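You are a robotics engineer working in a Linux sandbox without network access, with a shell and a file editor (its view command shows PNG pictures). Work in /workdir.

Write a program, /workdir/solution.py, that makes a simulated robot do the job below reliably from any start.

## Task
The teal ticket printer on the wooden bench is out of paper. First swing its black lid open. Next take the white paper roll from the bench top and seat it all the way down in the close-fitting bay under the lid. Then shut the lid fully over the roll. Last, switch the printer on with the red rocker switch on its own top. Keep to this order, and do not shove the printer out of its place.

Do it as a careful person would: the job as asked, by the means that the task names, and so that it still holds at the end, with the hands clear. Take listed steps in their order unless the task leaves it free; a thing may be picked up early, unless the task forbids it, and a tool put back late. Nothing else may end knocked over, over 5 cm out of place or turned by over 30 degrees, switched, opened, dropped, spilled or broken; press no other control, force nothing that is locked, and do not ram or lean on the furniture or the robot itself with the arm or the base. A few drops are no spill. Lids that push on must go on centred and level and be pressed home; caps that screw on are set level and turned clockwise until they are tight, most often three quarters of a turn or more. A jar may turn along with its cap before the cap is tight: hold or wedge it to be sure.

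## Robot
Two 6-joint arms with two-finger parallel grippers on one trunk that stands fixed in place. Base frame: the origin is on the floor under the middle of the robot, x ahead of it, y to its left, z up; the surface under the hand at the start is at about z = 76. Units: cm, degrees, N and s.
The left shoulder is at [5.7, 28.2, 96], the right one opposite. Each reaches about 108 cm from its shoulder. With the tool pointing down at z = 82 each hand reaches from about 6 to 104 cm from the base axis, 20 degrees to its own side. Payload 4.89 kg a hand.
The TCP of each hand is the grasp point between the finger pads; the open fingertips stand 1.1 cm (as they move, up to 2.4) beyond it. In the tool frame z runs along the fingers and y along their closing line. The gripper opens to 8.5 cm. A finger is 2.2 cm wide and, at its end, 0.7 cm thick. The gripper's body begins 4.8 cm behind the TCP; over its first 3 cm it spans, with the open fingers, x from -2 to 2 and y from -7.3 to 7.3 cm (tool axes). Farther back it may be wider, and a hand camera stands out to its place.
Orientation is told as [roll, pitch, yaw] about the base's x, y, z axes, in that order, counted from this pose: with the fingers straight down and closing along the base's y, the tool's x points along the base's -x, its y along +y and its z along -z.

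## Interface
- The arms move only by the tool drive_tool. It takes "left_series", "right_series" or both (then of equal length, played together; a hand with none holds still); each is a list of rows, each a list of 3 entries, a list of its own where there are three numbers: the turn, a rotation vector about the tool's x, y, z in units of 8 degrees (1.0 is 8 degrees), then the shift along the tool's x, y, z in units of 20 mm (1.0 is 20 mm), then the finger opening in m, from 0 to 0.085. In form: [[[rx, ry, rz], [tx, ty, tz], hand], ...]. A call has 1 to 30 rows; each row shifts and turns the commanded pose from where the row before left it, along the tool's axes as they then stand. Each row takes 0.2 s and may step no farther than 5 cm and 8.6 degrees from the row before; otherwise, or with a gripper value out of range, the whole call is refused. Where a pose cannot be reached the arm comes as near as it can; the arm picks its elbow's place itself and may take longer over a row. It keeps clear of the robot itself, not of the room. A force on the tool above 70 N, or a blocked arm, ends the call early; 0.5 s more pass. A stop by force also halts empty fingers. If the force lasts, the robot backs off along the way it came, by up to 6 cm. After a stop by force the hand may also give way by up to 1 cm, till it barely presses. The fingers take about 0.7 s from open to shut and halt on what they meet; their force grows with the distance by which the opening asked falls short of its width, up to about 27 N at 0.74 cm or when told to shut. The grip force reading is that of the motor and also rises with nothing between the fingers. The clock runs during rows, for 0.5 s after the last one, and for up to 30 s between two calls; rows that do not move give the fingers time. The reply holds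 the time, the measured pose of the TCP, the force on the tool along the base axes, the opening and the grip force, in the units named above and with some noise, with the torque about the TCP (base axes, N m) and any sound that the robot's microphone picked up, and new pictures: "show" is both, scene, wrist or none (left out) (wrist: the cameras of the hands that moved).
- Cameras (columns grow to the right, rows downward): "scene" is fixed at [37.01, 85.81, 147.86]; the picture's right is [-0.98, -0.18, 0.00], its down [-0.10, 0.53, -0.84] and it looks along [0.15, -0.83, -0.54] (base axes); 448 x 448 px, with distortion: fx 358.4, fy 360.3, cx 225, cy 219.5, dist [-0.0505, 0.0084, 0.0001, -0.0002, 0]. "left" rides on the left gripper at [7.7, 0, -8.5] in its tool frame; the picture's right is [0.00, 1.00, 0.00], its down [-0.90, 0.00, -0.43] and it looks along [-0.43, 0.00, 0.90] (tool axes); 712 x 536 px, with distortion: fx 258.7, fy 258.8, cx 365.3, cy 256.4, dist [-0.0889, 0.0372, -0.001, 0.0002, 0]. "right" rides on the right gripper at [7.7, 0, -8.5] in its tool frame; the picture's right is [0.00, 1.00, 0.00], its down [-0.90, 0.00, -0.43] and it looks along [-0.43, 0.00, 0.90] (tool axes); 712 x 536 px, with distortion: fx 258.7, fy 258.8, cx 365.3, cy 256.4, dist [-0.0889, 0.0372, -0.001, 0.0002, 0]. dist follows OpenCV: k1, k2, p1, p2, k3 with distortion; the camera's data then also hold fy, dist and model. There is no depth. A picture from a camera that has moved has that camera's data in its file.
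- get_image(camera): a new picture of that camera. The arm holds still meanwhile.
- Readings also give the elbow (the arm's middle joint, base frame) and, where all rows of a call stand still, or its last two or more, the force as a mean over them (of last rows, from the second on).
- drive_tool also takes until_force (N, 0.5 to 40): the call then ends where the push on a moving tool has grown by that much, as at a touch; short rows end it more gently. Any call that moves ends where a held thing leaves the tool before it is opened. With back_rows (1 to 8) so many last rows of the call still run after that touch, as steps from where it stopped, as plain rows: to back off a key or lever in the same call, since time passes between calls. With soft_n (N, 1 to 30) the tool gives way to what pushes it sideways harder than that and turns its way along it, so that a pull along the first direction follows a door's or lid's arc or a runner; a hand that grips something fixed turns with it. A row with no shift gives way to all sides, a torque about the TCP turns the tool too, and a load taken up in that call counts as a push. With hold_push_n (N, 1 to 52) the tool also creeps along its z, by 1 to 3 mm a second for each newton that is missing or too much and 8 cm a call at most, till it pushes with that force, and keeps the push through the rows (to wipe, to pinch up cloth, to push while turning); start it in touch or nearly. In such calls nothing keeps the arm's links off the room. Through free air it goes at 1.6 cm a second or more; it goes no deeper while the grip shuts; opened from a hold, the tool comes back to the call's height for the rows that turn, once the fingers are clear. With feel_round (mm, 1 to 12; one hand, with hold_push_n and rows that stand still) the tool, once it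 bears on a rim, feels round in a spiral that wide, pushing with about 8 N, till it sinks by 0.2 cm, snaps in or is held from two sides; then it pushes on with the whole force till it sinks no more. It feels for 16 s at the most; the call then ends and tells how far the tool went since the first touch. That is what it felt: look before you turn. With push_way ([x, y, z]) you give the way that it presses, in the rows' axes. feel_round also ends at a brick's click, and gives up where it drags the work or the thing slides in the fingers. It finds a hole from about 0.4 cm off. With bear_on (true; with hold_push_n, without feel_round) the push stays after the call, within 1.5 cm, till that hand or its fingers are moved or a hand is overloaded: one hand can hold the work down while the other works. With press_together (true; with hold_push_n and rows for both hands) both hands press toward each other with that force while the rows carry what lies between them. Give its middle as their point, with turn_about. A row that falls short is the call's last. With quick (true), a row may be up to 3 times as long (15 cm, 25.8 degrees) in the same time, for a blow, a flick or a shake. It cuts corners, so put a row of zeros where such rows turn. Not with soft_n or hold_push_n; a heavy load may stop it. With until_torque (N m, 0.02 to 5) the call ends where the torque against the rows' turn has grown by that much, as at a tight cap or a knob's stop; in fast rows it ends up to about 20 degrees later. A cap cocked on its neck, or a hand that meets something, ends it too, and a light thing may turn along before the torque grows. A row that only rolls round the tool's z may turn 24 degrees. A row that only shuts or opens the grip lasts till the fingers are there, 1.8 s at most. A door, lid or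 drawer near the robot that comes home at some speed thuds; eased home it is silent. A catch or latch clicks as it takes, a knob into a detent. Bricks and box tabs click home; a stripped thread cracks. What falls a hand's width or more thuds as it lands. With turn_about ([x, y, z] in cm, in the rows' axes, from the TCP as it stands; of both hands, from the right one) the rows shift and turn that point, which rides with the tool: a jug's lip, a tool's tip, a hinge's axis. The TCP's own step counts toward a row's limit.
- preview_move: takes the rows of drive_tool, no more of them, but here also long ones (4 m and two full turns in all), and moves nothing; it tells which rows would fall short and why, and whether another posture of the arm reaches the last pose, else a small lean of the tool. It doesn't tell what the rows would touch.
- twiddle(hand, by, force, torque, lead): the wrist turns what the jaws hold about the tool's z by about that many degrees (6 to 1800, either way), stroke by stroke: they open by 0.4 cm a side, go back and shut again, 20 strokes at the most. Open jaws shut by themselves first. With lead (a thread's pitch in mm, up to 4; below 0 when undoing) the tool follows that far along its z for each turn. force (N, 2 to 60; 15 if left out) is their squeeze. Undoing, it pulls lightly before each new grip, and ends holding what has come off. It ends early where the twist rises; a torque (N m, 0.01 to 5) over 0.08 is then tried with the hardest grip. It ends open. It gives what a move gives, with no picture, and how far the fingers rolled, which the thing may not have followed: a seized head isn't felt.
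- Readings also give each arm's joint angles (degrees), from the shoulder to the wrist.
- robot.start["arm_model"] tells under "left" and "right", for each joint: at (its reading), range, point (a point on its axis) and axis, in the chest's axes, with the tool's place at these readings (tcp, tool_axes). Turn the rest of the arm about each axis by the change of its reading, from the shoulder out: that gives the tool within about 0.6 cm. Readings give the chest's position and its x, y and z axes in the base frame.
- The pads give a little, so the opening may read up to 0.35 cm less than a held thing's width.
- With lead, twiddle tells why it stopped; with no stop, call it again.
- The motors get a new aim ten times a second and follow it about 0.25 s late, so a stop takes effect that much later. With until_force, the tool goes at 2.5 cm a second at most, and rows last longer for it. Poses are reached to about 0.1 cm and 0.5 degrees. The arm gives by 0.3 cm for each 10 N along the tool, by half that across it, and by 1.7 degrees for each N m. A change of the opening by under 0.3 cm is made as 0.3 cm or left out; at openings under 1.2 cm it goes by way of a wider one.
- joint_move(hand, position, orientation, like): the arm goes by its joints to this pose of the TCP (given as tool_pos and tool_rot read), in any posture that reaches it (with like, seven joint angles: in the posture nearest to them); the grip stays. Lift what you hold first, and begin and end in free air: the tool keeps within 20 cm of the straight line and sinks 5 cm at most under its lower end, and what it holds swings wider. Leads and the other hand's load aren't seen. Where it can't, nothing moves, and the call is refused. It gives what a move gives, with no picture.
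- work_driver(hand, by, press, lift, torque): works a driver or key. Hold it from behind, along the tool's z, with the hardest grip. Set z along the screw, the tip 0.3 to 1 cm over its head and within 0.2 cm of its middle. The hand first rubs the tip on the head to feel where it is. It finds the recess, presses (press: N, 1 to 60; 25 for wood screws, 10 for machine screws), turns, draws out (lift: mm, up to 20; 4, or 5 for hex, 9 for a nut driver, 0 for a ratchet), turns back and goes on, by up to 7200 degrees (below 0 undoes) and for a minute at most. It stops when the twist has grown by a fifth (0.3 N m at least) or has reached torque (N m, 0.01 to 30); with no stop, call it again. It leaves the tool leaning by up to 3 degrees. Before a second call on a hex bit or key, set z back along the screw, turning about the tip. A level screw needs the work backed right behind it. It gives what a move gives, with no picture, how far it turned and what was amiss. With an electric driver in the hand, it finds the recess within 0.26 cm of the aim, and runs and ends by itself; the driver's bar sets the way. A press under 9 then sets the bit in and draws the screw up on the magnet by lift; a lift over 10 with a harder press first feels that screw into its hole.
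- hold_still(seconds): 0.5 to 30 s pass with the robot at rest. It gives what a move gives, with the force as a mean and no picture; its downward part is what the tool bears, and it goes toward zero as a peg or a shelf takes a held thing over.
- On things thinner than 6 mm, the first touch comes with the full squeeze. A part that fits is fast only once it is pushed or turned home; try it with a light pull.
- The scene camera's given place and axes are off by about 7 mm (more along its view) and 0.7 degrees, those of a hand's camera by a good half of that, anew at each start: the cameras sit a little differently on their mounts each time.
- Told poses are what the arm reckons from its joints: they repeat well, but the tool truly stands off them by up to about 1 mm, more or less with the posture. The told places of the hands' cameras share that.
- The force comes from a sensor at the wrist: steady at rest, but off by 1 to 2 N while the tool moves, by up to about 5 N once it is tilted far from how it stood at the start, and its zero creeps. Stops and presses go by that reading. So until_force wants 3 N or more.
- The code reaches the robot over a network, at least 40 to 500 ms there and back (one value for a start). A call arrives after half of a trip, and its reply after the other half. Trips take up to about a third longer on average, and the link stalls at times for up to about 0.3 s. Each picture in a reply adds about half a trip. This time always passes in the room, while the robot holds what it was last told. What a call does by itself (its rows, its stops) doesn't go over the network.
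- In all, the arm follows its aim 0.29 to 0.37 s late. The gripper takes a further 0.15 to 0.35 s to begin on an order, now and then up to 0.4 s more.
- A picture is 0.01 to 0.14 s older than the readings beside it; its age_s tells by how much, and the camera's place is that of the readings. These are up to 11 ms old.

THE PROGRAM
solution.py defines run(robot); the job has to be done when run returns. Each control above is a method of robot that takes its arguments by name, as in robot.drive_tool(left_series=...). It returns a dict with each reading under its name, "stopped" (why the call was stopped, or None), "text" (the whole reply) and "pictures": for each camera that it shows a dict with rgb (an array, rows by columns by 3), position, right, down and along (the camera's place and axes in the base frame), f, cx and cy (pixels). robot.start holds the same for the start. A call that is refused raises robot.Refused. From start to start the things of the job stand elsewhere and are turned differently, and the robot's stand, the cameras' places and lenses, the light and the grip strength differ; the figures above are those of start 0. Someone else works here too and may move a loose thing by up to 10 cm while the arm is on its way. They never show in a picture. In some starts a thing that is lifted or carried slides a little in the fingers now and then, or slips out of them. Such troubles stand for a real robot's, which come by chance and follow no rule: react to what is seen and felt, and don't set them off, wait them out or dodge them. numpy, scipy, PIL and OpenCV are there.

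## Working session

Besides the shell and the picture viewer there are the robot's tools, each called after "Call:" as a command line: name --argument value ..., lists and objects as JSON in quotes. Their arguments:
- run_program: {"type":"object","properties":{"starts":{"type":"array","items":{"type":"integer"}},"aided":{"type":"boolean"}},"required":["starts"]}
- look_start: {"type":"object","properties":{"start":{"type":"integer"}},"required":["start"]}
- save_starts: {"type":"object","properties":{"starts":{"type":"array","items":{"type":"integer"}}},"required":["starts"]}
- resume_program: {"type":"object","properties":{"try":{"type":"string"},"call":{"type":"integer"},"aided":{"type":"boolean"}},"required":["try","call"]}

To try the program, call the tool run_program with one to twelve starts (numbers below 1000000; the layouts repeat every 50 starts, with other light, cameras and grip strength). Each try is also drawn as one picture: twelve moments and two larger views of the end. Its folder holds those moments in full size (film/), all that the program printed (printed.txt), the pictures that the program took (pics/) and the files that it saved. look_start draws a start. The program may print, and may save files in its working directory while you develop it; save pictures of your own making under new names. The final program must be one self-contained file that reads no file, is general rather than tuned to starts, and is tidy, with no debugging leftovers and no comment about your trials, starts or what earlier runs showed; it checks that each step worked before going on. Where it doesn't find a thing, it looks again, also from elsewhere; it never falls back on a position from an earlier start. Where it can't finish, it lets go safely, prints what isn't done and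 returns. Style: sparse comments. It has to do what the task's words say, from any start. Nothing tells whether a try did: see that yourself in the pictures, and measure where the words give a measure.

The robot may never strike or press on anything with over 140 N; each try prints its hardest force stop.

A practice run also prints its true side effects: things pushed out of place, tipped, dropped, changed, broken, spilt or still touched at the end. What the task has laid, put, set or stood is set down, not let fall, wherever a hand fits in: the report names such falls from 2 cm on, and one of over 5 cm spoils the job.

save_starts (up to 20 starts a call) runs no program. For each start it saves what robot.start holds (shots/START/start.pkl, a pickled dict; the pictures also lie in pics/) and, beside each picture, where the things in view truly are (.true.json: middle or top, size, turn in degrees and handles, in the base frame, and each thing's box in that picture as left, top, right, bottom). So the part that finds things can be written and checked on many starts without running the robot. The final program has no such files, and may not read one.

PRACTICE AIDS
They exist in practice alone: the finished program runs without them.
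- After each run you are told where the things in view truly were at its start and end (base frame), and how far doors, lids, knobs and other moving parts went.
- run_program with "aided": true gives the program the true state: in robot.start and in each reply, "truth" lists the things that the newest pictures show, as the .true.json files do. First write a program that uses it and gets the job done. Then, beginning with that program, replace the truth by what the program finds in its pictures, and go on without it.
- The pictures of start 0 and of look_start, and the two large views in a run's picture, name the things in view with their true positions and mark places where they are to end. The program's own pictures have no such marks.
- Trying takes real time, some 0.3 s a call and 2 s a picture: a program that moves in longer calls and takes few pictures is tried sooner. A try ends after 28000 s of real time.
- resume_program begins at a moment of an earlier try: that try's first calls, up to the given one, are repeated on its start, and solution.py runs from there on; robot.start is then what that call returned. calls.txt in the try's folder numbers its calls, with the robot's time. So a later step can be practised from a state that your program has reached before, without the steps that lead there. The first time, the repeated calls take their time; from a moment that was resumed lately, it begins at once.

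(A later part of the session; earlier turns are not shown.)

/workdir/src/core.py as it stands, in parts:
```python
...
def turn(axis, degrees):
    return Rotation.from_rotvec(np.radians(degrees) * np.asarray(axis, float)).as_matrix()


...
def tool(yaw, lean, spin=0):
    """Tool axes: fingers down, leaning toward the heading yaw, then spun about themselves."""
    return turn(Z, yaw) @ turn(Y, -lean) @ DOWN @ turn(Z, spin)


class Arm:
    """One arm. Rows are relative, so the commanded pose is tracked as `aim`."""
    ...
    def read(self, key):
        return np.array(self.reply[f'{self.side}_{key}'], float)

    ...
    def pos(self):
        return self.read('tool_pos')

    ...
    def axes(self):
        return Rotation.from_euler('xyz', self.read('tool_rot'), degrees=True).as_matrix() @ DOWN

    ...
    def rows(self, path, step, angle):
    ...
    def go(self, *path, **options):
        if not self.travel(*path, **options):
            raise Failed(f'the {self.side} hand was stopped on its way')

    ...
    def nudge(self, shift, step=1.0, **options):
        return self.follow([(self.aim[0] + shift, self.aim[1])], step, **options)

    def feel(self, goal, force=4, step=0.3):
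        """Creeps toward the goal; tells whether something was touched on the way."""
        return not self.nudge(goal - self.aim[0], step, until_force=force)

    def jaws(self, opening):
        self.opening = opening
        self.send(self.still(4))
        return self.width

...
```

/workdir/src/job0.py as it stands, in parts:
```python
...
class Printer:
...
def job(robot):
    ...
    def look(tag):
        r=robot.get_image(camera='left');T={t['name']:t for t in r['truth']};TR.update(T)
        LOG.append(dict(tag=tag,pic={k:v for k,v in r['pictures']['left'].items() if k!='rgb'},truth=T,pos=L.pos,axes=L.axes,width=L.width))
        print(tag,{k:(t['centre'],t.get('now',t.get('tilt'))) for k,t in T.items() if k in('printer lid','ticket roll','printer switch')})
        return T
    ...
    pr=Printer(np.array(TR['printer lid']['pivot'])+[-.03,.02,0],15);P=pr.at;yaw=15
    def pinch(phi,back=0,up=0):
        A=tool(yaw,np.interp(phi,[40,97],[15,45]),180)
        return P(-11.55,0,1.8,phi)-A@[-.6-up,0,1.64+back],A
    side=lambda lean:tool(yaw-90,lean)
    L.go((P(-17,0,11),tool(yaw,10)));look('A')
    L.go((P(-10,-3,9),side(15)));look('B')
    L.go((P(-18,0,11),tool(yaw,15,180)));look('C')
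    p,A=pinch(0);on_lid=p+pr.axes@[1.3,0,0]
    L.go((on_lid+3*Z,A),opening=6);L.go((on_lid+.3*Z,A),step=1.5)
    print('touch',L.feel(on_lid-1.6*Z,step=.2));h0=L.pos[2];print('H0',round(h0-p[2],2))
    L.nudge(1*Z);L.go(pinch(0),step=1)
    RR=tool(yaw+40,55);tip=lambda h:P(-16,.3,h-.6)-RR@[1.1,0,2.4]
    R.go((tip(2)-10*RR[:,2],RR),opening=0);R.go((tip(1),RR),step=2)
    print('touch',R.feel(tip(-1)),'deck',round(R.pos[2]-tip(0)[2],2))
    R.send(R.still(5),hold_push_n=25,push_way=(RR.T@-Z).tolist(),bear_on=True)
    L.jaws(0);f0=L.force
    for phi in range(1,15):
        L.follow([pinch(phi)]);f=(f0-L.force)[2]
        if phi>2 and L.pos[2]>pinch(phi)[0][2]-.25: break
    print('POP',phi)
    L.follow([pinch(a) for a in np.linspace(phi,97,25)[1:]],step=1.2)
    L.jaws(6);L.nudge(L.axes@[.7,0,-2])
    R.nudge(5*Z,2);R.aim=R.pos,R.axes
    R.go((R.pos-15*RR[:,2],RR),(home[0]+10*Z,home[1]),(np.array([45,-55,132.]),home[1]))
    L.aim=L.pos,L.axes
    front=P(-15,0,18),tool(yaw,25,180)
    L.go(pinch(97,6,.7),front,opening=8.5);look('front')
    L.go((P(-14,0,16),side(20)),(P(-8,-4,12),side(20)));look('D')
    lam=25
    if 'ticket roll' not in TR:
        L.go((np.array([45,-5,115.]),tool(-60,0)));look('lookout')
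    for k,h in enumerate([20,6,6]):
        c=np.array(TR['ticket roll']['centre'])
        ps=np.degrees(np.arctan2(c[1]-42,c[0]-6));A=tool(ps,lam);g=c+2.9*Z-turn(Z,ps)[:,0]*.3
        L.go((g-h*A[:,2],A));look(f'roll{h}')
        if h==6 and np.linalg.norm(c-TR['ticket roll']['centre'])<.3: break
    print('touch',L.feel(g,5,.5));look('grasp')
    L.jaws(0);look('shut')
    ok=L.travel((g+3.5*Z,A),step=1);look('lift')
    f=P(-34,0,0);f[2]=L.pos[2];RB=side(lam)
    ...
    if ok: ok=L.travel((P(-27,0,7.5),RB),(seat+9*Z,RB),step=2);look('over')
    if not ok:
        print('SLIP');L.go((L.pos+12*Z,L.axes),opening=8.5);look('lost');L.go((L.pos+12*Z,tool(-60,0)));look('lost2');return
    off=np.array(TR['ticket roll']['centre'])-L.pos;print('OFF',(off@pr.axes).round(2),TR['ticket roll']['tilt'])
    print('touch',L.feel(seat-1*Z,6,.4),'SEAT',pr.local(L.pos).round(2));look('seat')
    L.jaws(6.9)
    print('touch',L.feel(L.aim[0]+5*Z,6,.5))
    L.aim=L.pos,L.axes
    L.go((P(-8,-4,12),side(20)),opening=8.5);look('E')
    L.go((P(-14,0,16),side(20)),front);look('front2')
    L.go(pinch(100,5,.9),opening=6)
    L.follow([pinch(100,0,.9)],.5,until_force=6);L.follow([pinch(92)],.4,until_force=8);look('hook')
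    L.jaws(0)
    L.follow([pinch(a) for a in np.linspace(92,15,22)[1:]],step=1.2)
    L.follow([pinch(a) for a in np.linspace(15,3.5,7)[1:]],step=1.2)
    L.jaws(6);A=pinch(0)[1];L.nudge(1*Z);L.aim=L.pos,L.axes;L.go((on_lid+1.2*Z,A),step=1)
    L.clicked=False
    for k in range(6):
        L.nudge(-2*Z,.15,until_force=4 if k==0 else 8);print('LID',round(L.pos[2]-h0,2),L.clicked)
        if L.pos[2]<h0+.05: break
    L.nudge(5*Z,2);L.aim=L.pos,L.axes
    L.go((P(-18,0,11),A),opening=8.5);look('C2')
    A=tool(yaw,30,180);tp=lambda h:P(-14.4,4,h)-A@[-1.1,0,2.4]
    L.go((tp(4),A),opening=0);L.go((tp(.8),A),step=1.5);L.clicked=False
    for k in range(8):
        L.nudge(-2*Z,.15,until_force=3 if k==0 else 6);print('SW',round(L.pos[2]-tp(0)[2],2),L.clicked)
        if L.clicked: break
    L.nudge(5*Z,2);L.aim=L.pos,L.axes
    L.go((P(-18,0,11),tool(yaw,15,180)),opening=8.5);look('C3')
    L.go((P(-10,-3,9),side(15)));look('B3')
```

View /workdir/runs/010_start3/film.png

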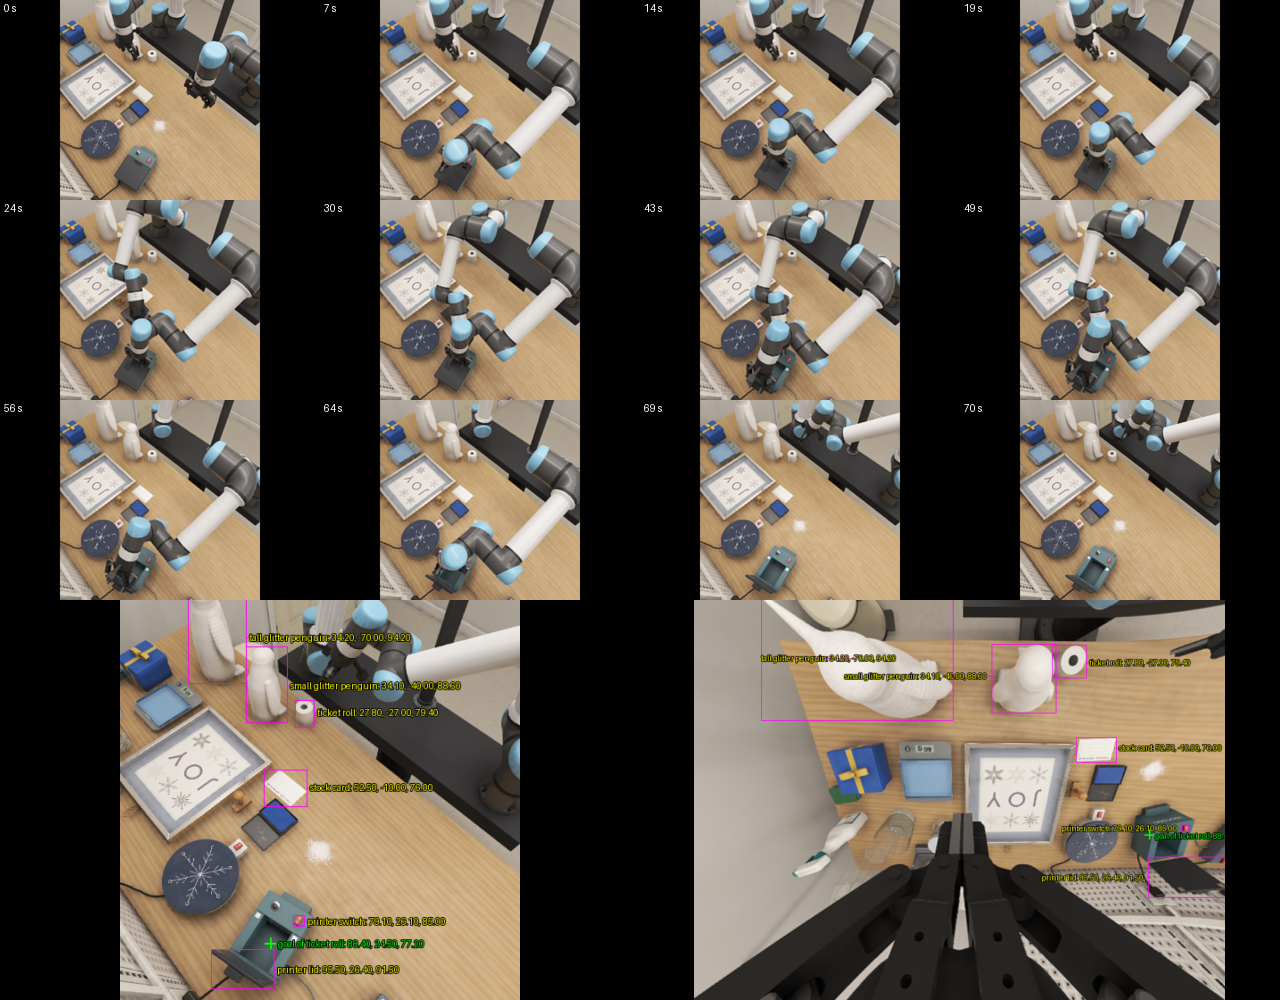

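```bash
cd /workdir && cat > src/t1.py <<'E'
def run(robot):
    L=Arm(robot,'left');R=Arm(robot,'right')
    for park in [((55,-28,152),tool(0,60)),((48,-12,156),tool(20,60)),((60,-35,140),tool(0,30))]:
        R.go((np.array(park[0],float),park[1]));print('PARK',park[0],R.read('joint angles'),R.read('elbow'))
        L.go((np.array([38,5,103.]),tool(-60,25)))
        for y in (10,-10,-20,-27,-34,-41,-48):
            o=f'{y:4d} '
            for x in (23,28,34,42,50,58):
                c=np.array([x,y,79.4])
                ps=np.degrees(np.arctan2(c[1]-42,c[0]-6));A=tool(ps,25);g=c+2.9*Z-turn(Z,ps)[:,0]*.3
                t=robot.preview_move(left_series=L.rows([(g-h*A[:,2],A) for h in(18,0)],400,360))['text']
                o+=' ok   ' if 'every row' in t else ' arm  ' if 'other arm' in t else ' self ' if 'meet' in t else ' far  '
            print(o)
        L.go((np.array([48,27,116.]),tool(0,0)))
    robot.get_image(camera='scene')
E
cat src/core.py src/t1.py > solution.py
```

```text
(no output)
```

Call:
run_program --starts '[3]' --aided true

```text
start 3: the program ran to its end; ended at 44 s after 145 calls; force stops 0; side effects: none; picture: runs/012_start3/film.png
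truly, at the start (base frame, cm): printer lid middle [88.8, 24.6, 85.4], turned to -0.0 degrees (shut 0.0, open 100.0); ticket roll middle [27.8, -27.0, 79.4], turned 117.0 degrees; printer switch middle [79.0, 26.1, 85.0], turned to 9.0 degrees (shut 9.0, open -9.0); rubber stamp middle [67.0, -14.5, 79.9], turned 0.0 degrees; stock card middle [52.5, -10.0, 76.0], turned -87.0 degrees; ink pad middle [65.0, -3.0, 76.8], turned -90.0 degrees; small glitter penguin middle [34.1, -40.0, 88.6], turned -90.0 degrees; turntable switch middle [76.9, -3.0, 78.8], turned to 9.0 degrees (shut 9.0, open -9.0); print key middle [80.9, 19.3, 84.9], slid to -0.0 (shut 0.0, open 0.2); framed joy sign middle [73.6, -37.0, 77.5], turned -90.0 degrees
truly, at the end (base frame, cm): printer lid middle [88.8, 24.6, 85.4], turned to -0.0 degrees (shut 0.0, open 100.0); ticket roll middle [27.8, -27.0, 79.4], turned 117.0 degrees; printer switch middle [79.0, 26.1, 85.0], turned to 9.0 degrees (shut 9.0, open -9.0)
truly, parts that move: printer lid turns from 0 (shut) to 100 (open) degrees: -0 at the start, -0 to -0 on the way, -0 at the end; printer switch turns from 9 (shut) to -9 (open) degrees: 9 at the start, 9 to 9 on the way, 9 at the end; turntable switch turns from 9 (shut) to -9 (open) degrees: 9 at the start, 9 to 9 on the way, 9 at the end; print key slides from 0 (shut) to 2 (open) mm: -0 at the start, -0 to -0 on the way, -0 at the end
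PARK (55, -28, 152) [  0.9 -15.3   0.   77.1 121.7  90.7   0.5] [ -5.2  -41.51 137.  ]
  10  self  ok    ok    ok    ok    ok   
 -10  ok    ok    ok    ok    ok    ok   
 -20  ok    ok    ok    ok    ok    ok   
 -27  ok    ok    ok    ok    ok    ok   
 -34  arm   ok    ok    ok    ok    ok   
 -41  ok    ok    ok    ok    ok    ok   
 -48  arm   ok    ok    ok    ok    far  
PARK (48, -12, 156) [ 21.  -11.7   0.   68.2 116.7  90.9   0.3] [ -2.29 -44.41 137.6 ]
  10  self  ok    ok    ok    ok    ok   
 -10  ok    ok    ok    ok    ok    ok   
 -20  ok    ok    ok    ok    ok    ok   
 -27  ok    ok    ok    ok    ok    ok   
 -34  ok    ok    ok    ok    ok    ok   
 -41  ok    ok    ok    ok    ok    ok   
 -48  ok    ok    ok    ok    ok    far  
PARK (60, -35, 140) [-8.9 -4.7  0.  68.  92.8 85.6 -7.8] [  2.6  -40.81 138.4 ]
  10  self  ok    ok    ok    ok    ok   
 -10  ok    ok    ok    ok    ok    ok   
 -20  ok    ok    ok    ok    ok    ok   
 -27  arm   ok    ok    ok    ok    ok   
 -34  arm   ok    ok    ok    ok    ok   
 -41  arm   ok    ok    ok    ok    ok   
 -48  arm   ok    ok    ok    ok    far
```

```bash
cd /workdir && python3 - <<'E'
s=open('src/job0.py').read()
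s=s.replace("""p,A=pinch(0);on_lid=p+pr.axes@[1.3,0,0]
    L.go((on_lid+3*Z,A),opening=6);L.go((on_lid+.3*Z,A),step=1.5)
    print('touch',L.feel(on_lid-1.6*Z,step=.2));h0=L.pos[2];print('H0',round(h0-p[2],2))
    L.nudge(1*Z);L.go(pinch(0),step=1)""",
"""p,A=pinch(0);on_lid=P(-9.3,0,.5)-A@[-1.1,0,2.4]
    L.go((on_lid+4*Z,A),opening=0);L.go((on_lid+.8*Z,A),step=1.5)
    print('touch',L.feel(on_lid-1*Z,step=.2));h0=L.pos[2];print('H0',round(h0-on_lid[2],2))
    L.nudge(3*Z);L.jaws(6);L.go(pinch(0,2),pinch(0),step=1)""")
s=s.replace("R.go((R.pos-15*RR[:,2],RR),(home[0]+10*Z,home[1]),(np.array([45,-55,132.]),home[1]))","R.go((R.pos-15*RR[:,2],RR),(np.array([55,-15,120.]),tool(30,55)),(np.array([48,-12,156.]),tool(20,60)))")
s=s.replace("L.go((P(-14,0,16),side(20)),(P(-8,-4,12),side(20)));look('D')","L.go((P(-15,0,13),side(15)),(P(-10,-3,9),side(15)));look('D')")
s=s.replace("L.go((P(-8,-4,12),side(20)),opening=8.5);look('E')\n    L.go((P(-14,0,16),side(20)),front)","L.go((P(-10,-3,9),side(15)),opening=8.5);look('E')\n    L.go((P(-15,0,13),side(15)),front)")
s=s.replace("for k,h in enumerate([20,6,6]):","for k,h in enumerate([18,6,6,6]):")
s=s.replace("""L.jaws(6);A=pinch(0)[1];L.nudge(1*Z);L.aim=L.pos,L.axes;L.go((on_lid+1.2*Z,A),step=1)
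    L.clicked=False
    for k in range(6):
        L.nudge(-2*Z,.15,until_force=4 if k==0 else 8);print('LID',round(L.pos[2]-h0,2),L.clicked)""",
"""L.jaws(6);A=pinch(0)[1];L.nudge(3*Z);L.aim=L.pos,L.axes;L.go((on_lid+4*Z,A));L.jaws(0);L.go((on_lid+1.2*Z,A),step=1)
    L.clicked=False
    for k in (4,8,12,16,22,28,34,40):
        L.nudge(-4*Z,.2,until_force=k);print('LID',k,round(L.pos[2]-h0,2),L.clicked)""")
s=s.replace("""for k in range(8):
        L.nudge(-2*Z,.15,until_force=3 if k==0 else 6);print('SW',""","""for k in (3,6,9,12,16,22,28,34,40):
        L.nudge(-4*Z,.2,until_force=k);print('SW',k,""")
s=s.replace("L.go((np.array([45,-5,115.]),tool(-60,0)));look('lookout')","L.go((np.array([45,10,105.]),tool(-90,10)));look('lookout')")
open('src/job0.py','w').write(s)
E
cat src/core.py src/job0.py > solution.py; python3 -c "import solution"
```

```text
(no output)
```

Call:
run_program --starts '[1,3,4,6,9,11,13,20,23,24,25,34]' --aided true

```text
start 1: the program ran to its end; ended at 200 s after 106 calls; force stops 0; side effects: none; picture: runs/013_start1/film.png
truly, at the start (base frame, cm): printer lid middle [88.8, 19.6, 85.4], turned to -0.0 degrees (shut 0.0, open 100.0); ticket roll middle [29.6, -3.4, 79.4], turned 135.0 degrees; printer switch middle [79.0, 21.1, 85.0], turned to 9.0 degrees (shut 9.0, open -9.0); rubber stamp middle [67.0, -19.5, 79.9], turned 0.0 degrees; stock card middle [52.5, -15.0, 76.0], turned -87.0 degrees; ink pad middle [65.0, -8.0, 76.8], turned -90.0 degrees; turntable switch middle [76.9, -8.0, 78.8], turned to 9.0 degrees (shut 9.0, open -9.0); small glitter penguin middle [34.1, -45.0, 88.6], turned -90.0 degrees; print key middle [80.9, 14.4, 84.9], slid to -0.0 (shut 0.0, open 0.2)
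truly, at the end (base frame, cm): printer lid middle [88.8, 19.7, 85.4], turned to -0.0 degrees (shut 0.0, open 100.0); ticket roll middle [88.1, 19.7, 80.6], turned 116.0 degrees; printer switch middle [79.1, 21.2, 85.0], turned to -9.0 degrees (shut 9.0, open -9.0); print key middle [80.9, 14.4, 84.9], slid to -0.0 (shut 0.0, open 0.2); ticket printer middle [84.6, 18.6, 80.4], turned -75.0 degrees; ticket printer cord middle [102.4, 18.0, 80.9]; ticket printer plug middle [108.8, 18.5, 90.0], turned -90.0 degrees; turntable plate middle [90.0, -8.0, 80.0], turned to -0.0 degrees (shut 0.0, open 360.0); data cable middle [90.4, 37.4, 76.5]; display turntable middle [87.5, -8.0, 77.7], turned -90.0 degrees; turntable switch middle [76.9, -8.0, 78.8], turned to 9.0 degrees (shut 9.0, open -9.0); price checker plug middle [108.8, 46.0, 90.0], turned -90.0 degrees; ink pad middle [65.0, -8.0, 76.8], turned -90.0 degrees; price checker switch middle [99.2, 50.5, 80.7], turned to 9.0 degrees (shut 9.0, open -9.0); price checker cord middle [105.8, 48.6, 79.1]; display turntable cord middle [105.3, -17.3, 79.0]
truly, parts that move: printer lid turns from 0 (shut) to 100 (open) degrees: -0 at the start, -0 to 100 on the way, -0 at the end; printer switch turns from 9 (shut) to -9 (open) degrees: 9 at the start, -9 to 9 on the way, -9 at the end; turntable switch turns from 9 (shut) to -9 (open) degrees: 9 at the start, 9 to 9 on the way, 9 at the end; print key slides from 0 (shut) to 2 (open) mm: -0 at the start, -0 to -0 on the way, -0 at the end; turntable plate turns from 0 (shut) to 360 (open) degrees: -0 at the start, -0 to -0 on the way, -0 at the end; price checker switch turns from 9 (shut) to -9 (open) degrees: 9 at the start, 9 to 9 on the way, 9 at the end; left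 cupboard door turns from 0 (shut) to 100 (open) degrees: 0 at the start, 0 to 0 on the way, 0 at the end
6,-157.1 stop=None 
  l t=169.5 p=[86.23, 18.99, 89.69] F=[0.3, -0.5, 1.0] w=0.0 g=31.7 err=[ 0.02  0.06 -0.01] q=65.0,-157.1 stop=None 
  l t=172.0 p=[86.25, 19.02, 88.91] F=[0.3, -0.6, 2.1] w=0.0 g=30.3 err=[0. 0. 0.] q=65.4,-157.1 stop=stopped in row 7 (left hand): the force on the tool changed by as much as was asked; the commanded pose now lies on the row's line, as far along as the tool got 
LID 4 0.36 False
  l t=174.0 p=[86.25, 19.01, 88.9] F=[0.2, 0.1, 3.1] w=0.0 g=30.1 err=[0. 0. 0.] q=65.4,-157.1 stop=stopped in row 5 (left hand): the force on the tool changed by as much as was asked; the commanded pose now lies on the row's line, as far along as the tool got 
LID 8 0.35 False
  l t=176.5 p=[86.21, 19.0, 88.55] F=[0.0, -0.4, 2.0] w=0.0 g=29.9 err=[0. 0. 0.] q=65.7,-157.1 stop=stopped in row 8 (left hand): the force on the tool changed by as much as was asked; the commanded pose now lies on the row's line, as far along as the tool got ['heard: click']
LID 12 0.0 True
  l t=178.2 p=[86.24, 19.03, 93.48] F=[0.1, -0.5, -0.3] w=0.0 g=31.9 err=[ 0.03  0.03 -0.07] q=62.6,-157.1 stop=None 
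  l t=180.8 p=[77.36, 16.56, 96.41] F=[0.9, -0.6, 0.5] w=8.51 g=0.0 err=[-0.02 -0.    0.01] q=78.1,-154.2 stop=None 
C2 {'printer lid': ([88.8, 19.7, 85.4], -0.0), 'ticket roll': ([88.1, 19.7, 80.6], 0), 'printer switch': ([79.0, 21.2, 85.0], 9.0)}
  l t=184.2 p=[79.72, 21.28, 92.02] F=[0.4, -0.8, 1.1] w=0.0 g=32.2 err=[ 0.13 -0.01 -0.01] q=90.7,-158.7 stop=None 
  l t=186.8 p=[79.55, 21.28, 88.84] F=[0.2, -0.9, 1.2] w=0.0 g=31.8 err=[-0.04 -0.01  0.01] q=91.9,-158.7 stop=None 
  l t=189.1 p=[79.56, 21.31, 88.12] F=[0.2, -0.7, 0.7] w=0.0 g=31.5 err=[0. 0. 0.] q=92.1,-158.7 stop=stopped in row 6 (left hand): the force on the tool changed by as much as was asked; the commanded pose now lies on the row's line, as far along as the tool got ['heard: click']
SW 3 0.09 True
  l t=190.8 p=[79.52, 21.3, 93.21] F=[1.3, -0.9, 1.2] w=0.0 g=31.9 err=[-0.04 -0.01  0.09] q=90.2,-158.7 stop=None 
  l t=193.5 p=[77.33, 16.56, 96.37] F=[-0.1, 0.0, 0.5] w=8.47 g=0.0 err=[-0.05 -0.   -0.03] q=78.4,-154.3 stop=None 
C3 {'printer lid': ([88.8, 19.7, 85.4], -0.0), 'ticket roll': ([88.1, 19.7, 80.6], 0), 'printer switch': ([79.1, 21.2, 85.0], -9.0)}
  l t=198.8 p=[85.95, 15.82, 94.4] F=[-1.1, 0.6, -0.3] w=8.47 g=0.0 err=[0.06 0.09 0.  ] q=53.9,-69.1 stop=None 
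B3 {'printer lid': ([88.8, 19.7, 85.4], -0.0), 'ticket roll': ([88.1, 19.7, 80.6], 0), 'printer switch': ([79.1, 21.2, 85.0], -9.0)}

start 3: the program ran to its end; ended at 162 s after 106 calls; force stops 0; side effects: none; picture: runs/013_start3/film.png
truly, at the start (base frame, cm): printer lid middle [88.8, 24.6, 85.4], turned to -0.0 degrees (shut 0.0, open 100.0); ticket roll middle [27.8, -27.0, 79.4], turned 117.0 degrees; printer switch middle [79.0, 26.1, 85.0], turned to 9.0 degrees (shut 9.0, open -9.0); rubber stamp middle [67.0, -14.5, 79.9], turned 0.0 degrees; stock card middle [52.5, -10.0, 76.0], turned -87.0 degrees; ink pad middle [65.0, -3.0, 76.8], turned -90.0 degrees; small glitter penguin middle [34.1, -40.0, 88.6], turned -90.0 degrees; turntable switch middle [76.9, -3.0, 78.8], turned to 9.0 degrees (shut 9.0, open -9.0); print key middle [80.9, 19.3, 84.9], slid to -0.0 (shut 0.0, open 0.2); framed joy sign middle [73.6, -37.0, 77.5], turned -90.0 degrees
truly, at the end (base frame, cm): printer lid middle [88.9, 24.6, 85.4], turned to -0.0 degrees (shut 0.0, open 100.0); ticket roll middle [88.1, 24.5, 80.6], turned 114.0 degrees; printer switch middle [79.2, 26.1, 85.0], turned to -9.0 degrees (shut 9.0, open -9.0); print key middle [81.0, 19.4, 84.9], slid to -0.0 (shut 0.0, open 0.2); ticket printer middle [84.7, 23.5, 80.4], turned -75.0 degrees; ticket printer cord middle [102.5, 23.0, 80.8]; ticket printer plug middle [108.8, 23.5, 90.0], turned -90.0 degrees; turntable plate middle [90.0, -3.0, 80.0], turned to -0.0 degrees (shut 0.0, open 360.0); data cable middle [90.5, 42.3, 76.5]; display turntable middle [87.5, -3.0, 77.7], turned -90.0 degrees; turntable switch middle [76.9, -3.0, 78.8], turned to 9.0 degrees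 (shut 9.0, open -9.0); ink pad middle [65.0, -3.0, 76.8], turned -90.0 degrees; price checker switch middle [99.2, 55.5, 80.7], turned to 9.0 degrees (shut 9.0, open -9.0); display turntable cord middle [105.3, -12.3, 79.0]; display turntable plug middle [108.8, -15.0, 90.0], turned -90.0 degrees; rubber stamp middle [67.0, -14.5, 79.9], turned 0.0 degrees
truly, parts that move: printer lid turns from 0 (shut) to 100 (open) degrees: -0 at the start, -0 to 100 on the way, -0 at the end; printer switch turns from 9 (shut) to -9 (open) degrees: 9 at the start, -9 to 9 on the way, -9 at the end; turntable switch turns from 9 (shut) to -9 (open) degrees: 9 at the start, 9 to 9 on the way, 9 at the end; print key slides from 0 (shut) to 2 (open) mm: -0 at the start, -0 to -0 on the way, -0 at the end; turntable plate turns from 0 (shut) to 360 (open) degrees: -0 at the start, -0 to -0 on the way, -0 at the end; price checker switch turns from 9 (shut) to -9 (open) degrees: 9 at the start, 9 to 9 on the way, 9 at the end
nged by as much as was asked; the commanded pose now lies on the row's line, as far along as the tool got 
LID 8 0.42 False
  l t=141.1 p=[86.22, 23.95, 88.65] F=[-0.2, -0.1, 1.1] w=0.0 g=14.7 err=[0. 0. 0.] q=69.1,-160.8 stop=stopped in row 6 (left hand): the force on the tool changed by as much as was asked; the commanded pose now lies on the row's line, as far along as the tool got 
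LID 12 0.18 False
  l t=143.3 p=[86.18, 23.93, 88.46] F=[-0.2, -0.3, 2.3] w=0.0 g=14.9 err=[0. 0. 0.] q=69.3,-160.8 stop=stopped in row 8 (left hand): the force on the tool changed by as much as was asked; the commanded pose now lies on the row's line, as far along as the tool got ['heard: click']
LID 16 -0.01 True
  l t=144.7 p=[86.25, 23.93, 93.39] F=[-0.7, -0.3, -0.4] w=0.0 g=19.5 err=[ 0.07  0.   -0.07] q=66.1,-160.8 stop=None 
  l t=146.6 p=[77.38, 21.54, 96.41] F=[-0.6, 0.4, -0.1] w=8.48 g=0.1 err=[-0.   -0.02  0.01] q=82.0,-157.9 stop=None 
C2 {'printer lid': ([88.9, 24.6, 85.4], -0.0), 'ticket roll': ([88.1, 24.5, 80.6], 0), 'printer switch': ([79.1, 26.1, 85.0], 9.0)}
  l t=149.2 p=[79.58, 26.3, 92.02] F=[-0.5, -0.8, 0.0] w=0.0 g=19.8 err=[-0.01  0.01 -0.01] q=93.9,-162.7 stop=None 
  l t=151.2 p=[79.61, 26.3, 88.83] F=[-0.7, -0.5, 0.9] w=0.0 g=19.8 err=[0.02 0.01 0.  ] q=95.0,-162.7 stop=None 
  l t=153.1 p=[79.59, 26.28, 88.12] F=[0.0, -0.1, 1.7] w=0.0 g=15.0 err=[0. 0. 0.] q=95.3,-162.7 stop=stopped in row 6 (left hand): the force on the tool changed by as much as was asked; the commanded pose now lies on the row's line, as far along as the tool got 
SW 3 0.09 False
  l t=154.7 p=[79.64, 26.29, 87.85] F=[-0.2, 0.5, 2.6] w=0.0 g=15.0 err=[0. 0. 0.] q=95.2,-162.7 stop=stopped in row 5 (left hand): the force on the tool changed by as much as was asked; the commanded pose now lies on the row's line, as far along as the tool got ['heard: click']
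SW 6 -0.18 True
  l t=156.1 p=[79.58, 26.24, 92.84] F=[-0.5, 0.0, -0.3] w=0.0 g=19.5 err=[-0.06 -0.05 -0.01] q=93.5,-162.6 stop=None 
  l t=158.1 p=[77.39, 21.53, 96.39] F=[-0.3, 0.2, -0.3] w=8.51 g=0.1 err=[ 0.01 -0.03 -0.01] q=81.8,-158.0 stop=None 
C3 {'printer lid': ([88.9, 24.6, 85.4], -0.0), 'ticket roll': ([88.1, 24.5, 80.6], 0), 'printer switch': ([79.2, 26.1, 85.0], -9.0)}
  l t=162.2 p=[85.85, 20.77, 94.38] F=[-0.6, 1.6, 0.3] w=8.51 g=0.1 err=[-0.04  0.04 -0.02] q=57.0,-73.3 stop=None 
B3 {'printer lid': ([88.9, 24.6, 85.4], -0.0), 'ticket roll': ([88.1, 24.5, 80.6], 0), 'printer switch': ([79.2, 26.1, 85.0], -9.0)}

start 4: the program ran to its end; ended at 166 s after 104 calls; force stops 0; side effects: none; picture: runs/013_start4/film.png
truly, at the start (base frame, cm): printer lid middle [93.8, 14.6, 85.4], turned to -0.0 degrees (shut 0.0, open 100.0); ticket roll middle [30.5, -12.2, 79.4], turned 111.0 degrees; printer switch middle [84.0, 16.1, 85.0], turned to 9.0 degrees (shut 9.0, open -9.0); stock card middle [57.5, -20.0, 76.0], turned -87.0 degrees; rubber stamp middle [72.0, -24.5, 79.9], turned 0.0 degrees
truly, at the end (base frame, cm): printer lid middle [93.8, 14.6, 85.4], turned to -0.0 degrees (shut 0.0, open 100.0); ticket roll middle [93.1, 14.3, 80.6], turned 101.0 degrees; printer switch middle [84.1, 16.1, 85.0], turned to -9.0 degrees (shut 9.0, open -9.0); print key middle [85.9, 9.4, 84.9], slid to -0.0 (shut 0.0, open 0.2); ticket printer middle [89.7, 13.5, 80.4], turned -75.0 degrees; ticket printer cord middle [107.5, 13.0, 80.8]; ticket printer plug middle [113.8, 13.5, 90.0], turned -90.0 degrees; turntable plate middle [95.0, -13.0, 80.0], turned to -0.0 degrees (shut 0.0, open 360.0); data cable middle [95.4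, 32.3, 76.5]; display turntable middle [92.5, -13.0, 77.7], turned -90.0 degrees; turntable switch middle [81.9, -13.0, 78.8], turned to 9.0 degrees (shut 9.0, open -9.0); ink pad middle [70.0, -13.0, 76.8], turned -90.0 degrees; price checker cord middle [110.9, 43.5, 79.1]; display turntable cord middle [110.3, -22.3, 79.0]; display turntable plug middle [113.8, -25.0, 90.0], turned -90.0 degrees; rubber stamp middle [72.0, -24.5, 79.9], turned 0.0 degrees
truly, parts that move: printer lid turns from 0 (shut) to 100 (open) degrees: -0 at the start, -0 to 97.2 on the way, -0 at the end; printer switch turns from 9 (shut) to -9 (open) degrees: 9 at the start, -9 to 9 on the way, -9 at the end; print key slides from 0 (shut) to 2 (open) mm: -0 at the start, -0 to -0 on the way, -0 at the end; turntable switch turns from 9 (shut) to -9 (open) degrees: 9 at the start, 9 to 9 on the way, 9 at the end; turntable plate turns from 0 (shut) to 360 (open) degrees: -0 at the start, -0 to -0 on the way, -0 at the end; price checker switch turns from 9 (shut) to -9 (open) degrees: 9 at the start, 9 to 9 on the way, 9 at the end; left cupboard door turns from 0 (shut) to 100 (open) degrees: 0 at the start, 0 to 0 on the way, 0 at the end; top right bench drawer slides from 0 (shut) to 420 (open) mm: 0 at the start, 0 to 0 on the way, 0 at the end
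 stop=None 
  l t=141.1 p=[91.26, 13.89, 89.68] F=[0.8, -0.2, -0.7] w=0.0 g=16.8 err=[ 0.05 -0.04 -0.02] q=45.6,-154.5 stop=None 
  l t=143.3 p=[91.25, 13.9, 88.93] F=[0.4, 0.6, 1.6] w=0.0 g=9.8 err=[0. 0. 0.] q=46.2,-154.5 stop=stopped in row 7 (left hand): the force on the tool changed by as much as was asked; the commanded pose now lies on the row's line, as far along as the tool got 
LID 4 0.39 False
  l t=145.1 p=[91.23, 13.91, 88.76] F=[0.0, 0.0, -0.6] w=0.0 g=16.3 err=[0. 0. 0.] q=46.4,-154.5 stop=stopped in row 5 (left hand): the force on the tool changed by as much as was asked; the commanded pose now lies on the row's line, as far along as the tool got ['heard: click']
LID 8 0.22 True
  l t=147.2 p=[91.26, 13.9, 88.55] F=[-0.5, 0.4, 0.9] w=0.0 g=9.5 err=[0. 0. 0.] q=46.4,-154.5 stop=stopped in row 7 (left hand): the force on the tool changed by as much as was asked; the commanded pose now lies on the row's line, as far along as the tool got 
LID 12 0.01 True
  l t=148.6 p=[91.25, 13.89, 93.46] F=[-0.7, 0.7, -0.9] w=0.0 g=16.0 err=[-0.01 -0.01 -0.09] q=42.6,-154.5 stop=None 
  l t=150.7 p=[82.37, 11.67, 96.42] F=[-0.1, -0.6, -0.2] w=8.49 g=0.1 err=[-0.01  0.11  0.02] q=63.4,-151.6 stop=None 
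C2 {'printer lid': ([93.8, 14.6, 85.4], -0.0), 'ticket roll': ([93.1, 14.3, 80.6], 0), 'printer switch': ([84.1, 16.1, 85.0], 9.0)}
  l t=153.8 p=[84.52, 16.25, 92.03] F=[-0.4, 0.0, -0.3] w=0.0 g=15.5 err=[-0.07 -0.04  0.  ] q=77.0,-155.4 stop=None 
  l t=155.8 p=[84.57, 16.37, 88.79] F=[-0.6, 0.1, 0.0] w=0.0 g=16.0 err=[-0.02  0.08 -0.04] q=78.5,-155.6 stop=None 
  l t=157.8 p=[84.59, 16.33, 88.14] F=[-0.7, -0.1, -0.9] w=0.0 g=15.2 err=[0. 0. 0.] q=78.7,-155.6 stop=stopped in row 6 (left hand): the force on the tool changed by as much as was asked; the commanded pose now lies on the row's line, as far along as the tool got ['heard: click']
SW 3 0.11 True
  l t=159.4 p=[84.62, 16.26, 93.17] F=[-1.1, 0.0, -1.1] w=0.0 g=15.6 err=[ 0.03 -0.07  0.03] q=76.6,-155.5 stop=None 
  l t=161.4 p=[82.37, 11.58, 96.38] F=[-0.6, 0.5, -0.7] w=8.51 g=0.1 err=[-0.01  0.02 -0.02] q=62.6,-151.3 stop=None 
C3 {'printer lid': ([93.8, 14.6, 85.4], -0.0), 'ticket roll': ([93.1, 14.3, 80.6], 0), 'printer switch': ([84.1, 16.1, 85.0], -9.0)}
  l t=165.8 p=[90.92, 10.78, 94.44] F=[-0.7, 0.1, -0.4] w=8.51 g=0.0 err=[0.03 0.05 0.04] q=30.3,-66.4 stop=None 
B3 {'printer lid': ([93.8, 14.6, 85.4], -0.0), 'ticket roll': ([93.1, 14.3, 80.6], 0), 'printer switch': ([84.1, 16.1, 85.0], -9.0)}

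start 6: the program ran to its end; ended at 160 s after 105 calls; force stops 0; side effects: none; picture: runs/013_start6/film.png
truly, at the start (base frame, cm): printer lid middle [88.8, 19.6, 85.4], turned to -0.0 degrees (shut 0.0, open 100.0); ticket roll middle [40.6, 2.4, 79.4], turned 16.0 degrees; printer switch middle [79.0, 21.1, 85.0], turned to 9.0 degrees (shut 9.0, open -9.0); stock card middle [52.5, -15.0, 76.0], turned -87.0 degrees; ink pad middle [65.0, -8.0, 76.8], turned -90.0 degrees; rubber stamp middle [67.0, -19.5, 79.9], turned 0.0 degrees; price checker middle [88.5, 59.8, 99.5], turned -90.0 degrees
truly, at the end (base frame, cm): printer lid middle [88.8, 19.6, 85.4], turned to -0.0 degrees (shut 0.0, open 100.0); ticket roll middle [88.2, 19.3, 80.6], turned -12.0 degrees; printer switch middle [79.1, 21.1, 85.0], turned to -9.0 degrees (shut 9.0, open -9.0); print key middle [80.9, 14.4, 84.9], slid to -0.0 (shut 0.0, open 0.2); ticket printer middle [84.7, 18.5, 80.4], turned -75.0 degrees; ticket printer cord middle [102.4, 18.0, 80.9]; ticket printer plug middle [108.8, 18.5, 90.0], turned -90.0 degrees; turntable plate middle [90.0, -8.0, 80.0], turned to -0.0 degrees (shut 0.0, open 360.0); data cable middle [90.4, 37.3, 76.5]; display turntable middle [87.5, -8.0, 77.7], turned -90.0 degrees; turntable switch middle [76.9, -8.0, 78.8], turned to 9.0 degrees (shut 9.0, open -9.0); ink pad middle [65.0, -8.0, 76.8], turned -90.0 degrees; price checker plug middle [108.8, 46.0, 90.0], turned -90.0 degrees; price checker switch middle [99.2, 50.5, 80.7], turned to 9.0 degrees (shut 9.0, open -9.0); price checker cord middle [105.8, 48.6, 79.1]; display turntable cord middle [105.3, -17.3, 79.0]
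truly, parts that move: printer lid turns from 0 (shut) to 100 (open) degrees: -0 at the start, -0 to 99.5 on the way, -0 at the end; printer switch turns from 9 (shut) to -9 (open) degrees: 9 at the start, -9 to 9 on the way, -9 at the end; print key slides from 0 (shut) to 2 (open) mm: -0 at the start, -0 to -0 on the way, -0 at the end; turntable switch turns from 9 (shut) to -9 (open) degrees: 9 at the start, 9 to 9 on the way, 9 at the end; turntable plate turns from 0 (shut) to 360 (open) degrees: -0 at the start, -0 to -0 on the way, -0 at the end; price checker switch turns from 9 (shut) to -9 (open) degrees: 9 at the start, 9 to 9 on the way, 9 at the end
e force on the tool changed by as much as was asked; the commanded pose now lies on the row's line, as far along as the tool got ['heard: click']
LID 8 -0.01 True
  l t=139.3 p=[86.2, 18.95, 93.53] F=[0.1, 1.0, 0.0] w=0.0 g=25.5 err=[ 0.    0.04 -0.06] q=62.4,-157.0 stop=None 
  l t=141.3 p=[77.42, 16.52, 96.4] F=[0.7, 0.8, -0.2] w=8.48 g=0.1 err=[ 0.04 -0.04  0.  ] q=78.1,-154.0 stop=None 
C2 {'printer lid': ([88.8, 19.6, 85.4], -0.0), 'ticket roll': ([88.2, 19.3, 80.6], 0), 'printer switch': ([79.1, 21.1, 85.0], 9.0)}
  l t=143.2 p=[79.6, 21.3, 92.01] F=[0.8, 1.4, 0.3] w=0.0 g=26.0 err=[ 0.01  0.01 -0.02] q=90.9,-158.5 stop=None 
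  l t=145.2 p=[79.53, 21.22, 88.78] F=[1.1, 1.5, 0.5] w=0.0 g=25.9 err=[-0.06 -0.07 -0.05] q=91.8,-158.5 stop=None 
  l t=147.1 p=[79.53, 21.21, 88.21] F=[1.0, 1.5, 1.5] w=0.0 g=22.1 err=[0. 0. 0.] q=92.0,-158.5 stop=stopped in row 6 (left hand): the force on the tool changed by as much as was asked; the commanded pose now lies on the row's line, as far along as the tool got 
SW 3 0.18 False
  l t=148.4 p=[79.52, 21.2, 88.21] F=[1.1, 1.2, 1.7] w=0.0 g=21.7 err=[0. 0. 0.] q=92.0,-158.5 stop=stopped in row 4 (left hand): the force on the tool changed by as much as was asked; the commanded pose now lies on the row's line, as far along as the tool got 
SW 6 0.18 False
  l t=150.0 p=[79.5, 21.2, 88.21] F=[0.6, 1.5, 1.2] w=0.0 g=21.6 err=[0. 0. 0.] q=92.2,-158.5 stop=stopped in row 5 (left hand): the force on the tool changed by as much as was asked; the commanded pose now lies on the row's line, as far along as the tool got 
SW 9 0.18 False
  l t=151.9 p=[79.6, 21.24, 88.01] F=[1.3, 1.4, 1.5] w=0.0 g=22.2 err=[0. 0. 0.] q=92.3,-158.5 stop=stopped in row 6 (left hand): the force on the tool changed by as much as was asked; the commanded pose now lies on the row's line, as far along as the tool got ['heard: click']
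SW 12 -0.02 True
  l t=153.3 p=[79.59, 21.25, 93.01] F=[0.9, 1.8, 0.2] w=0.0 g=25.5 err=[-0.01  0.01 -0.  ] q=90.2,-158.4 stop=None 
  l t=155.0 p=[77.41, 16.56, 96.39] F=[0.1, 1.1, 0.2] w=8.51 g=0.0 err=[ 0.03 -0.   -0.01] q=77.9,-154.1 stop=None 
C3 {'printer lid': ([88.8, 19.6, 85.4], -0.0), 'ticket roll': ([88.2, 19.3, 80.6], 0), 'printer switch': ([79.1, 21.1, 85.0], -9.0)}
  l t=159.2 p=[85.84, 15.76, 94.42] F=[-0.6, 0.1, -0.5] w=8.51 g=0.2 err=[-0.05  0.03  0.02] q=54.5,-69.4 stop=None 
B3 {'printer lid': ([88.8, 19.6, 85.4], -0.0), 'ticket roll': ([88.2, 19.3, 80.6], 0), 'printer switch': ([79.1, 21.1, 85.0], -9.0)}

start 9: the program ran to its end; ended at 175 s after 107 calls; force stops 0; side effects: none; picture: runs/013_start9/film.png
truly, at the start (base frame, cm): printer lid middle [88.8, 14.6, 85.4], turned to -0.0 degrees (shut 0.0, open 100.0); ticket roll middle [46.3, -7.0, 79.4], turned 85.0 degrees; printer switch middle [79.0, 16.1, 85.0], turned to 9.0 degrees (shut 9.0, open -9.0); rubber stamp middle [67.0, -24.5, 79.9], turned 0.0 degrees; ink pad middle [65.0, -13.0, 76.8], turned -90.0 degrees; stock card middle [52.5, -20.0, 76.0], turned -87.0 degrees; turntable switch middle [76.9, -13.0, 78.8], turned to 9.0 degrees (shut 9.0, open -9.0); turntable plate middle [90.0, -13.0, 80.0], turned to -0.0 degrees (shut 0.0, open 360.0); framed joy sign middle [73.6, -47.0, 77.5], turned -90.0 degrees; display turntable middle [87.5, -13.0, 77.7], turned -90.0 degrees
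truly, at the end (base frame, cm): printer lid middle [88.8, 14.7, 85.4], turned to -0.0 degrees (shut 0.0, open 100.0); ticket roll middle [88.2, 14.4, 80.6], turned 61.0 degrees; printer switch middle [79.0, 16.1, 85.0], turned to 8.9 degrees (shut 9.0, open -9.0); print key middle [80.9, 9.4, 84.9], slid to -0.0 (shut 0.0, open 0.2); ticket printer middle [84.7, 13.5, 80.4], turned -75.0 degrees; ticket printer cord middle [102.4, 13.0, 80.9]; ticket printer plug middle [108.8, 13.5, 90.0], turned -90.0 degrees; turntable plate middle [90.0, -13.0, 80.0], turned to -0.0 degrees (shut 0.0, open 360.0); data cable middle [90.4, 32.3, 76.5]; display turntable middle [87.5, -13.0, 77.7], turned -90.0 degrees; turntable switch middle [76.9, -13.0, 78.8], turned to 9.0 degrees (shut 9.0, open -9.0); ink pad middle [65.0, -13.0, 76.8], turned -90.0 degrees; price checker cord middle [105.9, 43.5, 79.1]; display turntable cord middle [105.3, -22.3, 79.0]; display turntable plug middle [108.8, -25.0, 90.0], turned -90.0 degrees; rubber stamp middle [67.0, -24.5, 79.9], turned 0.0 degrees
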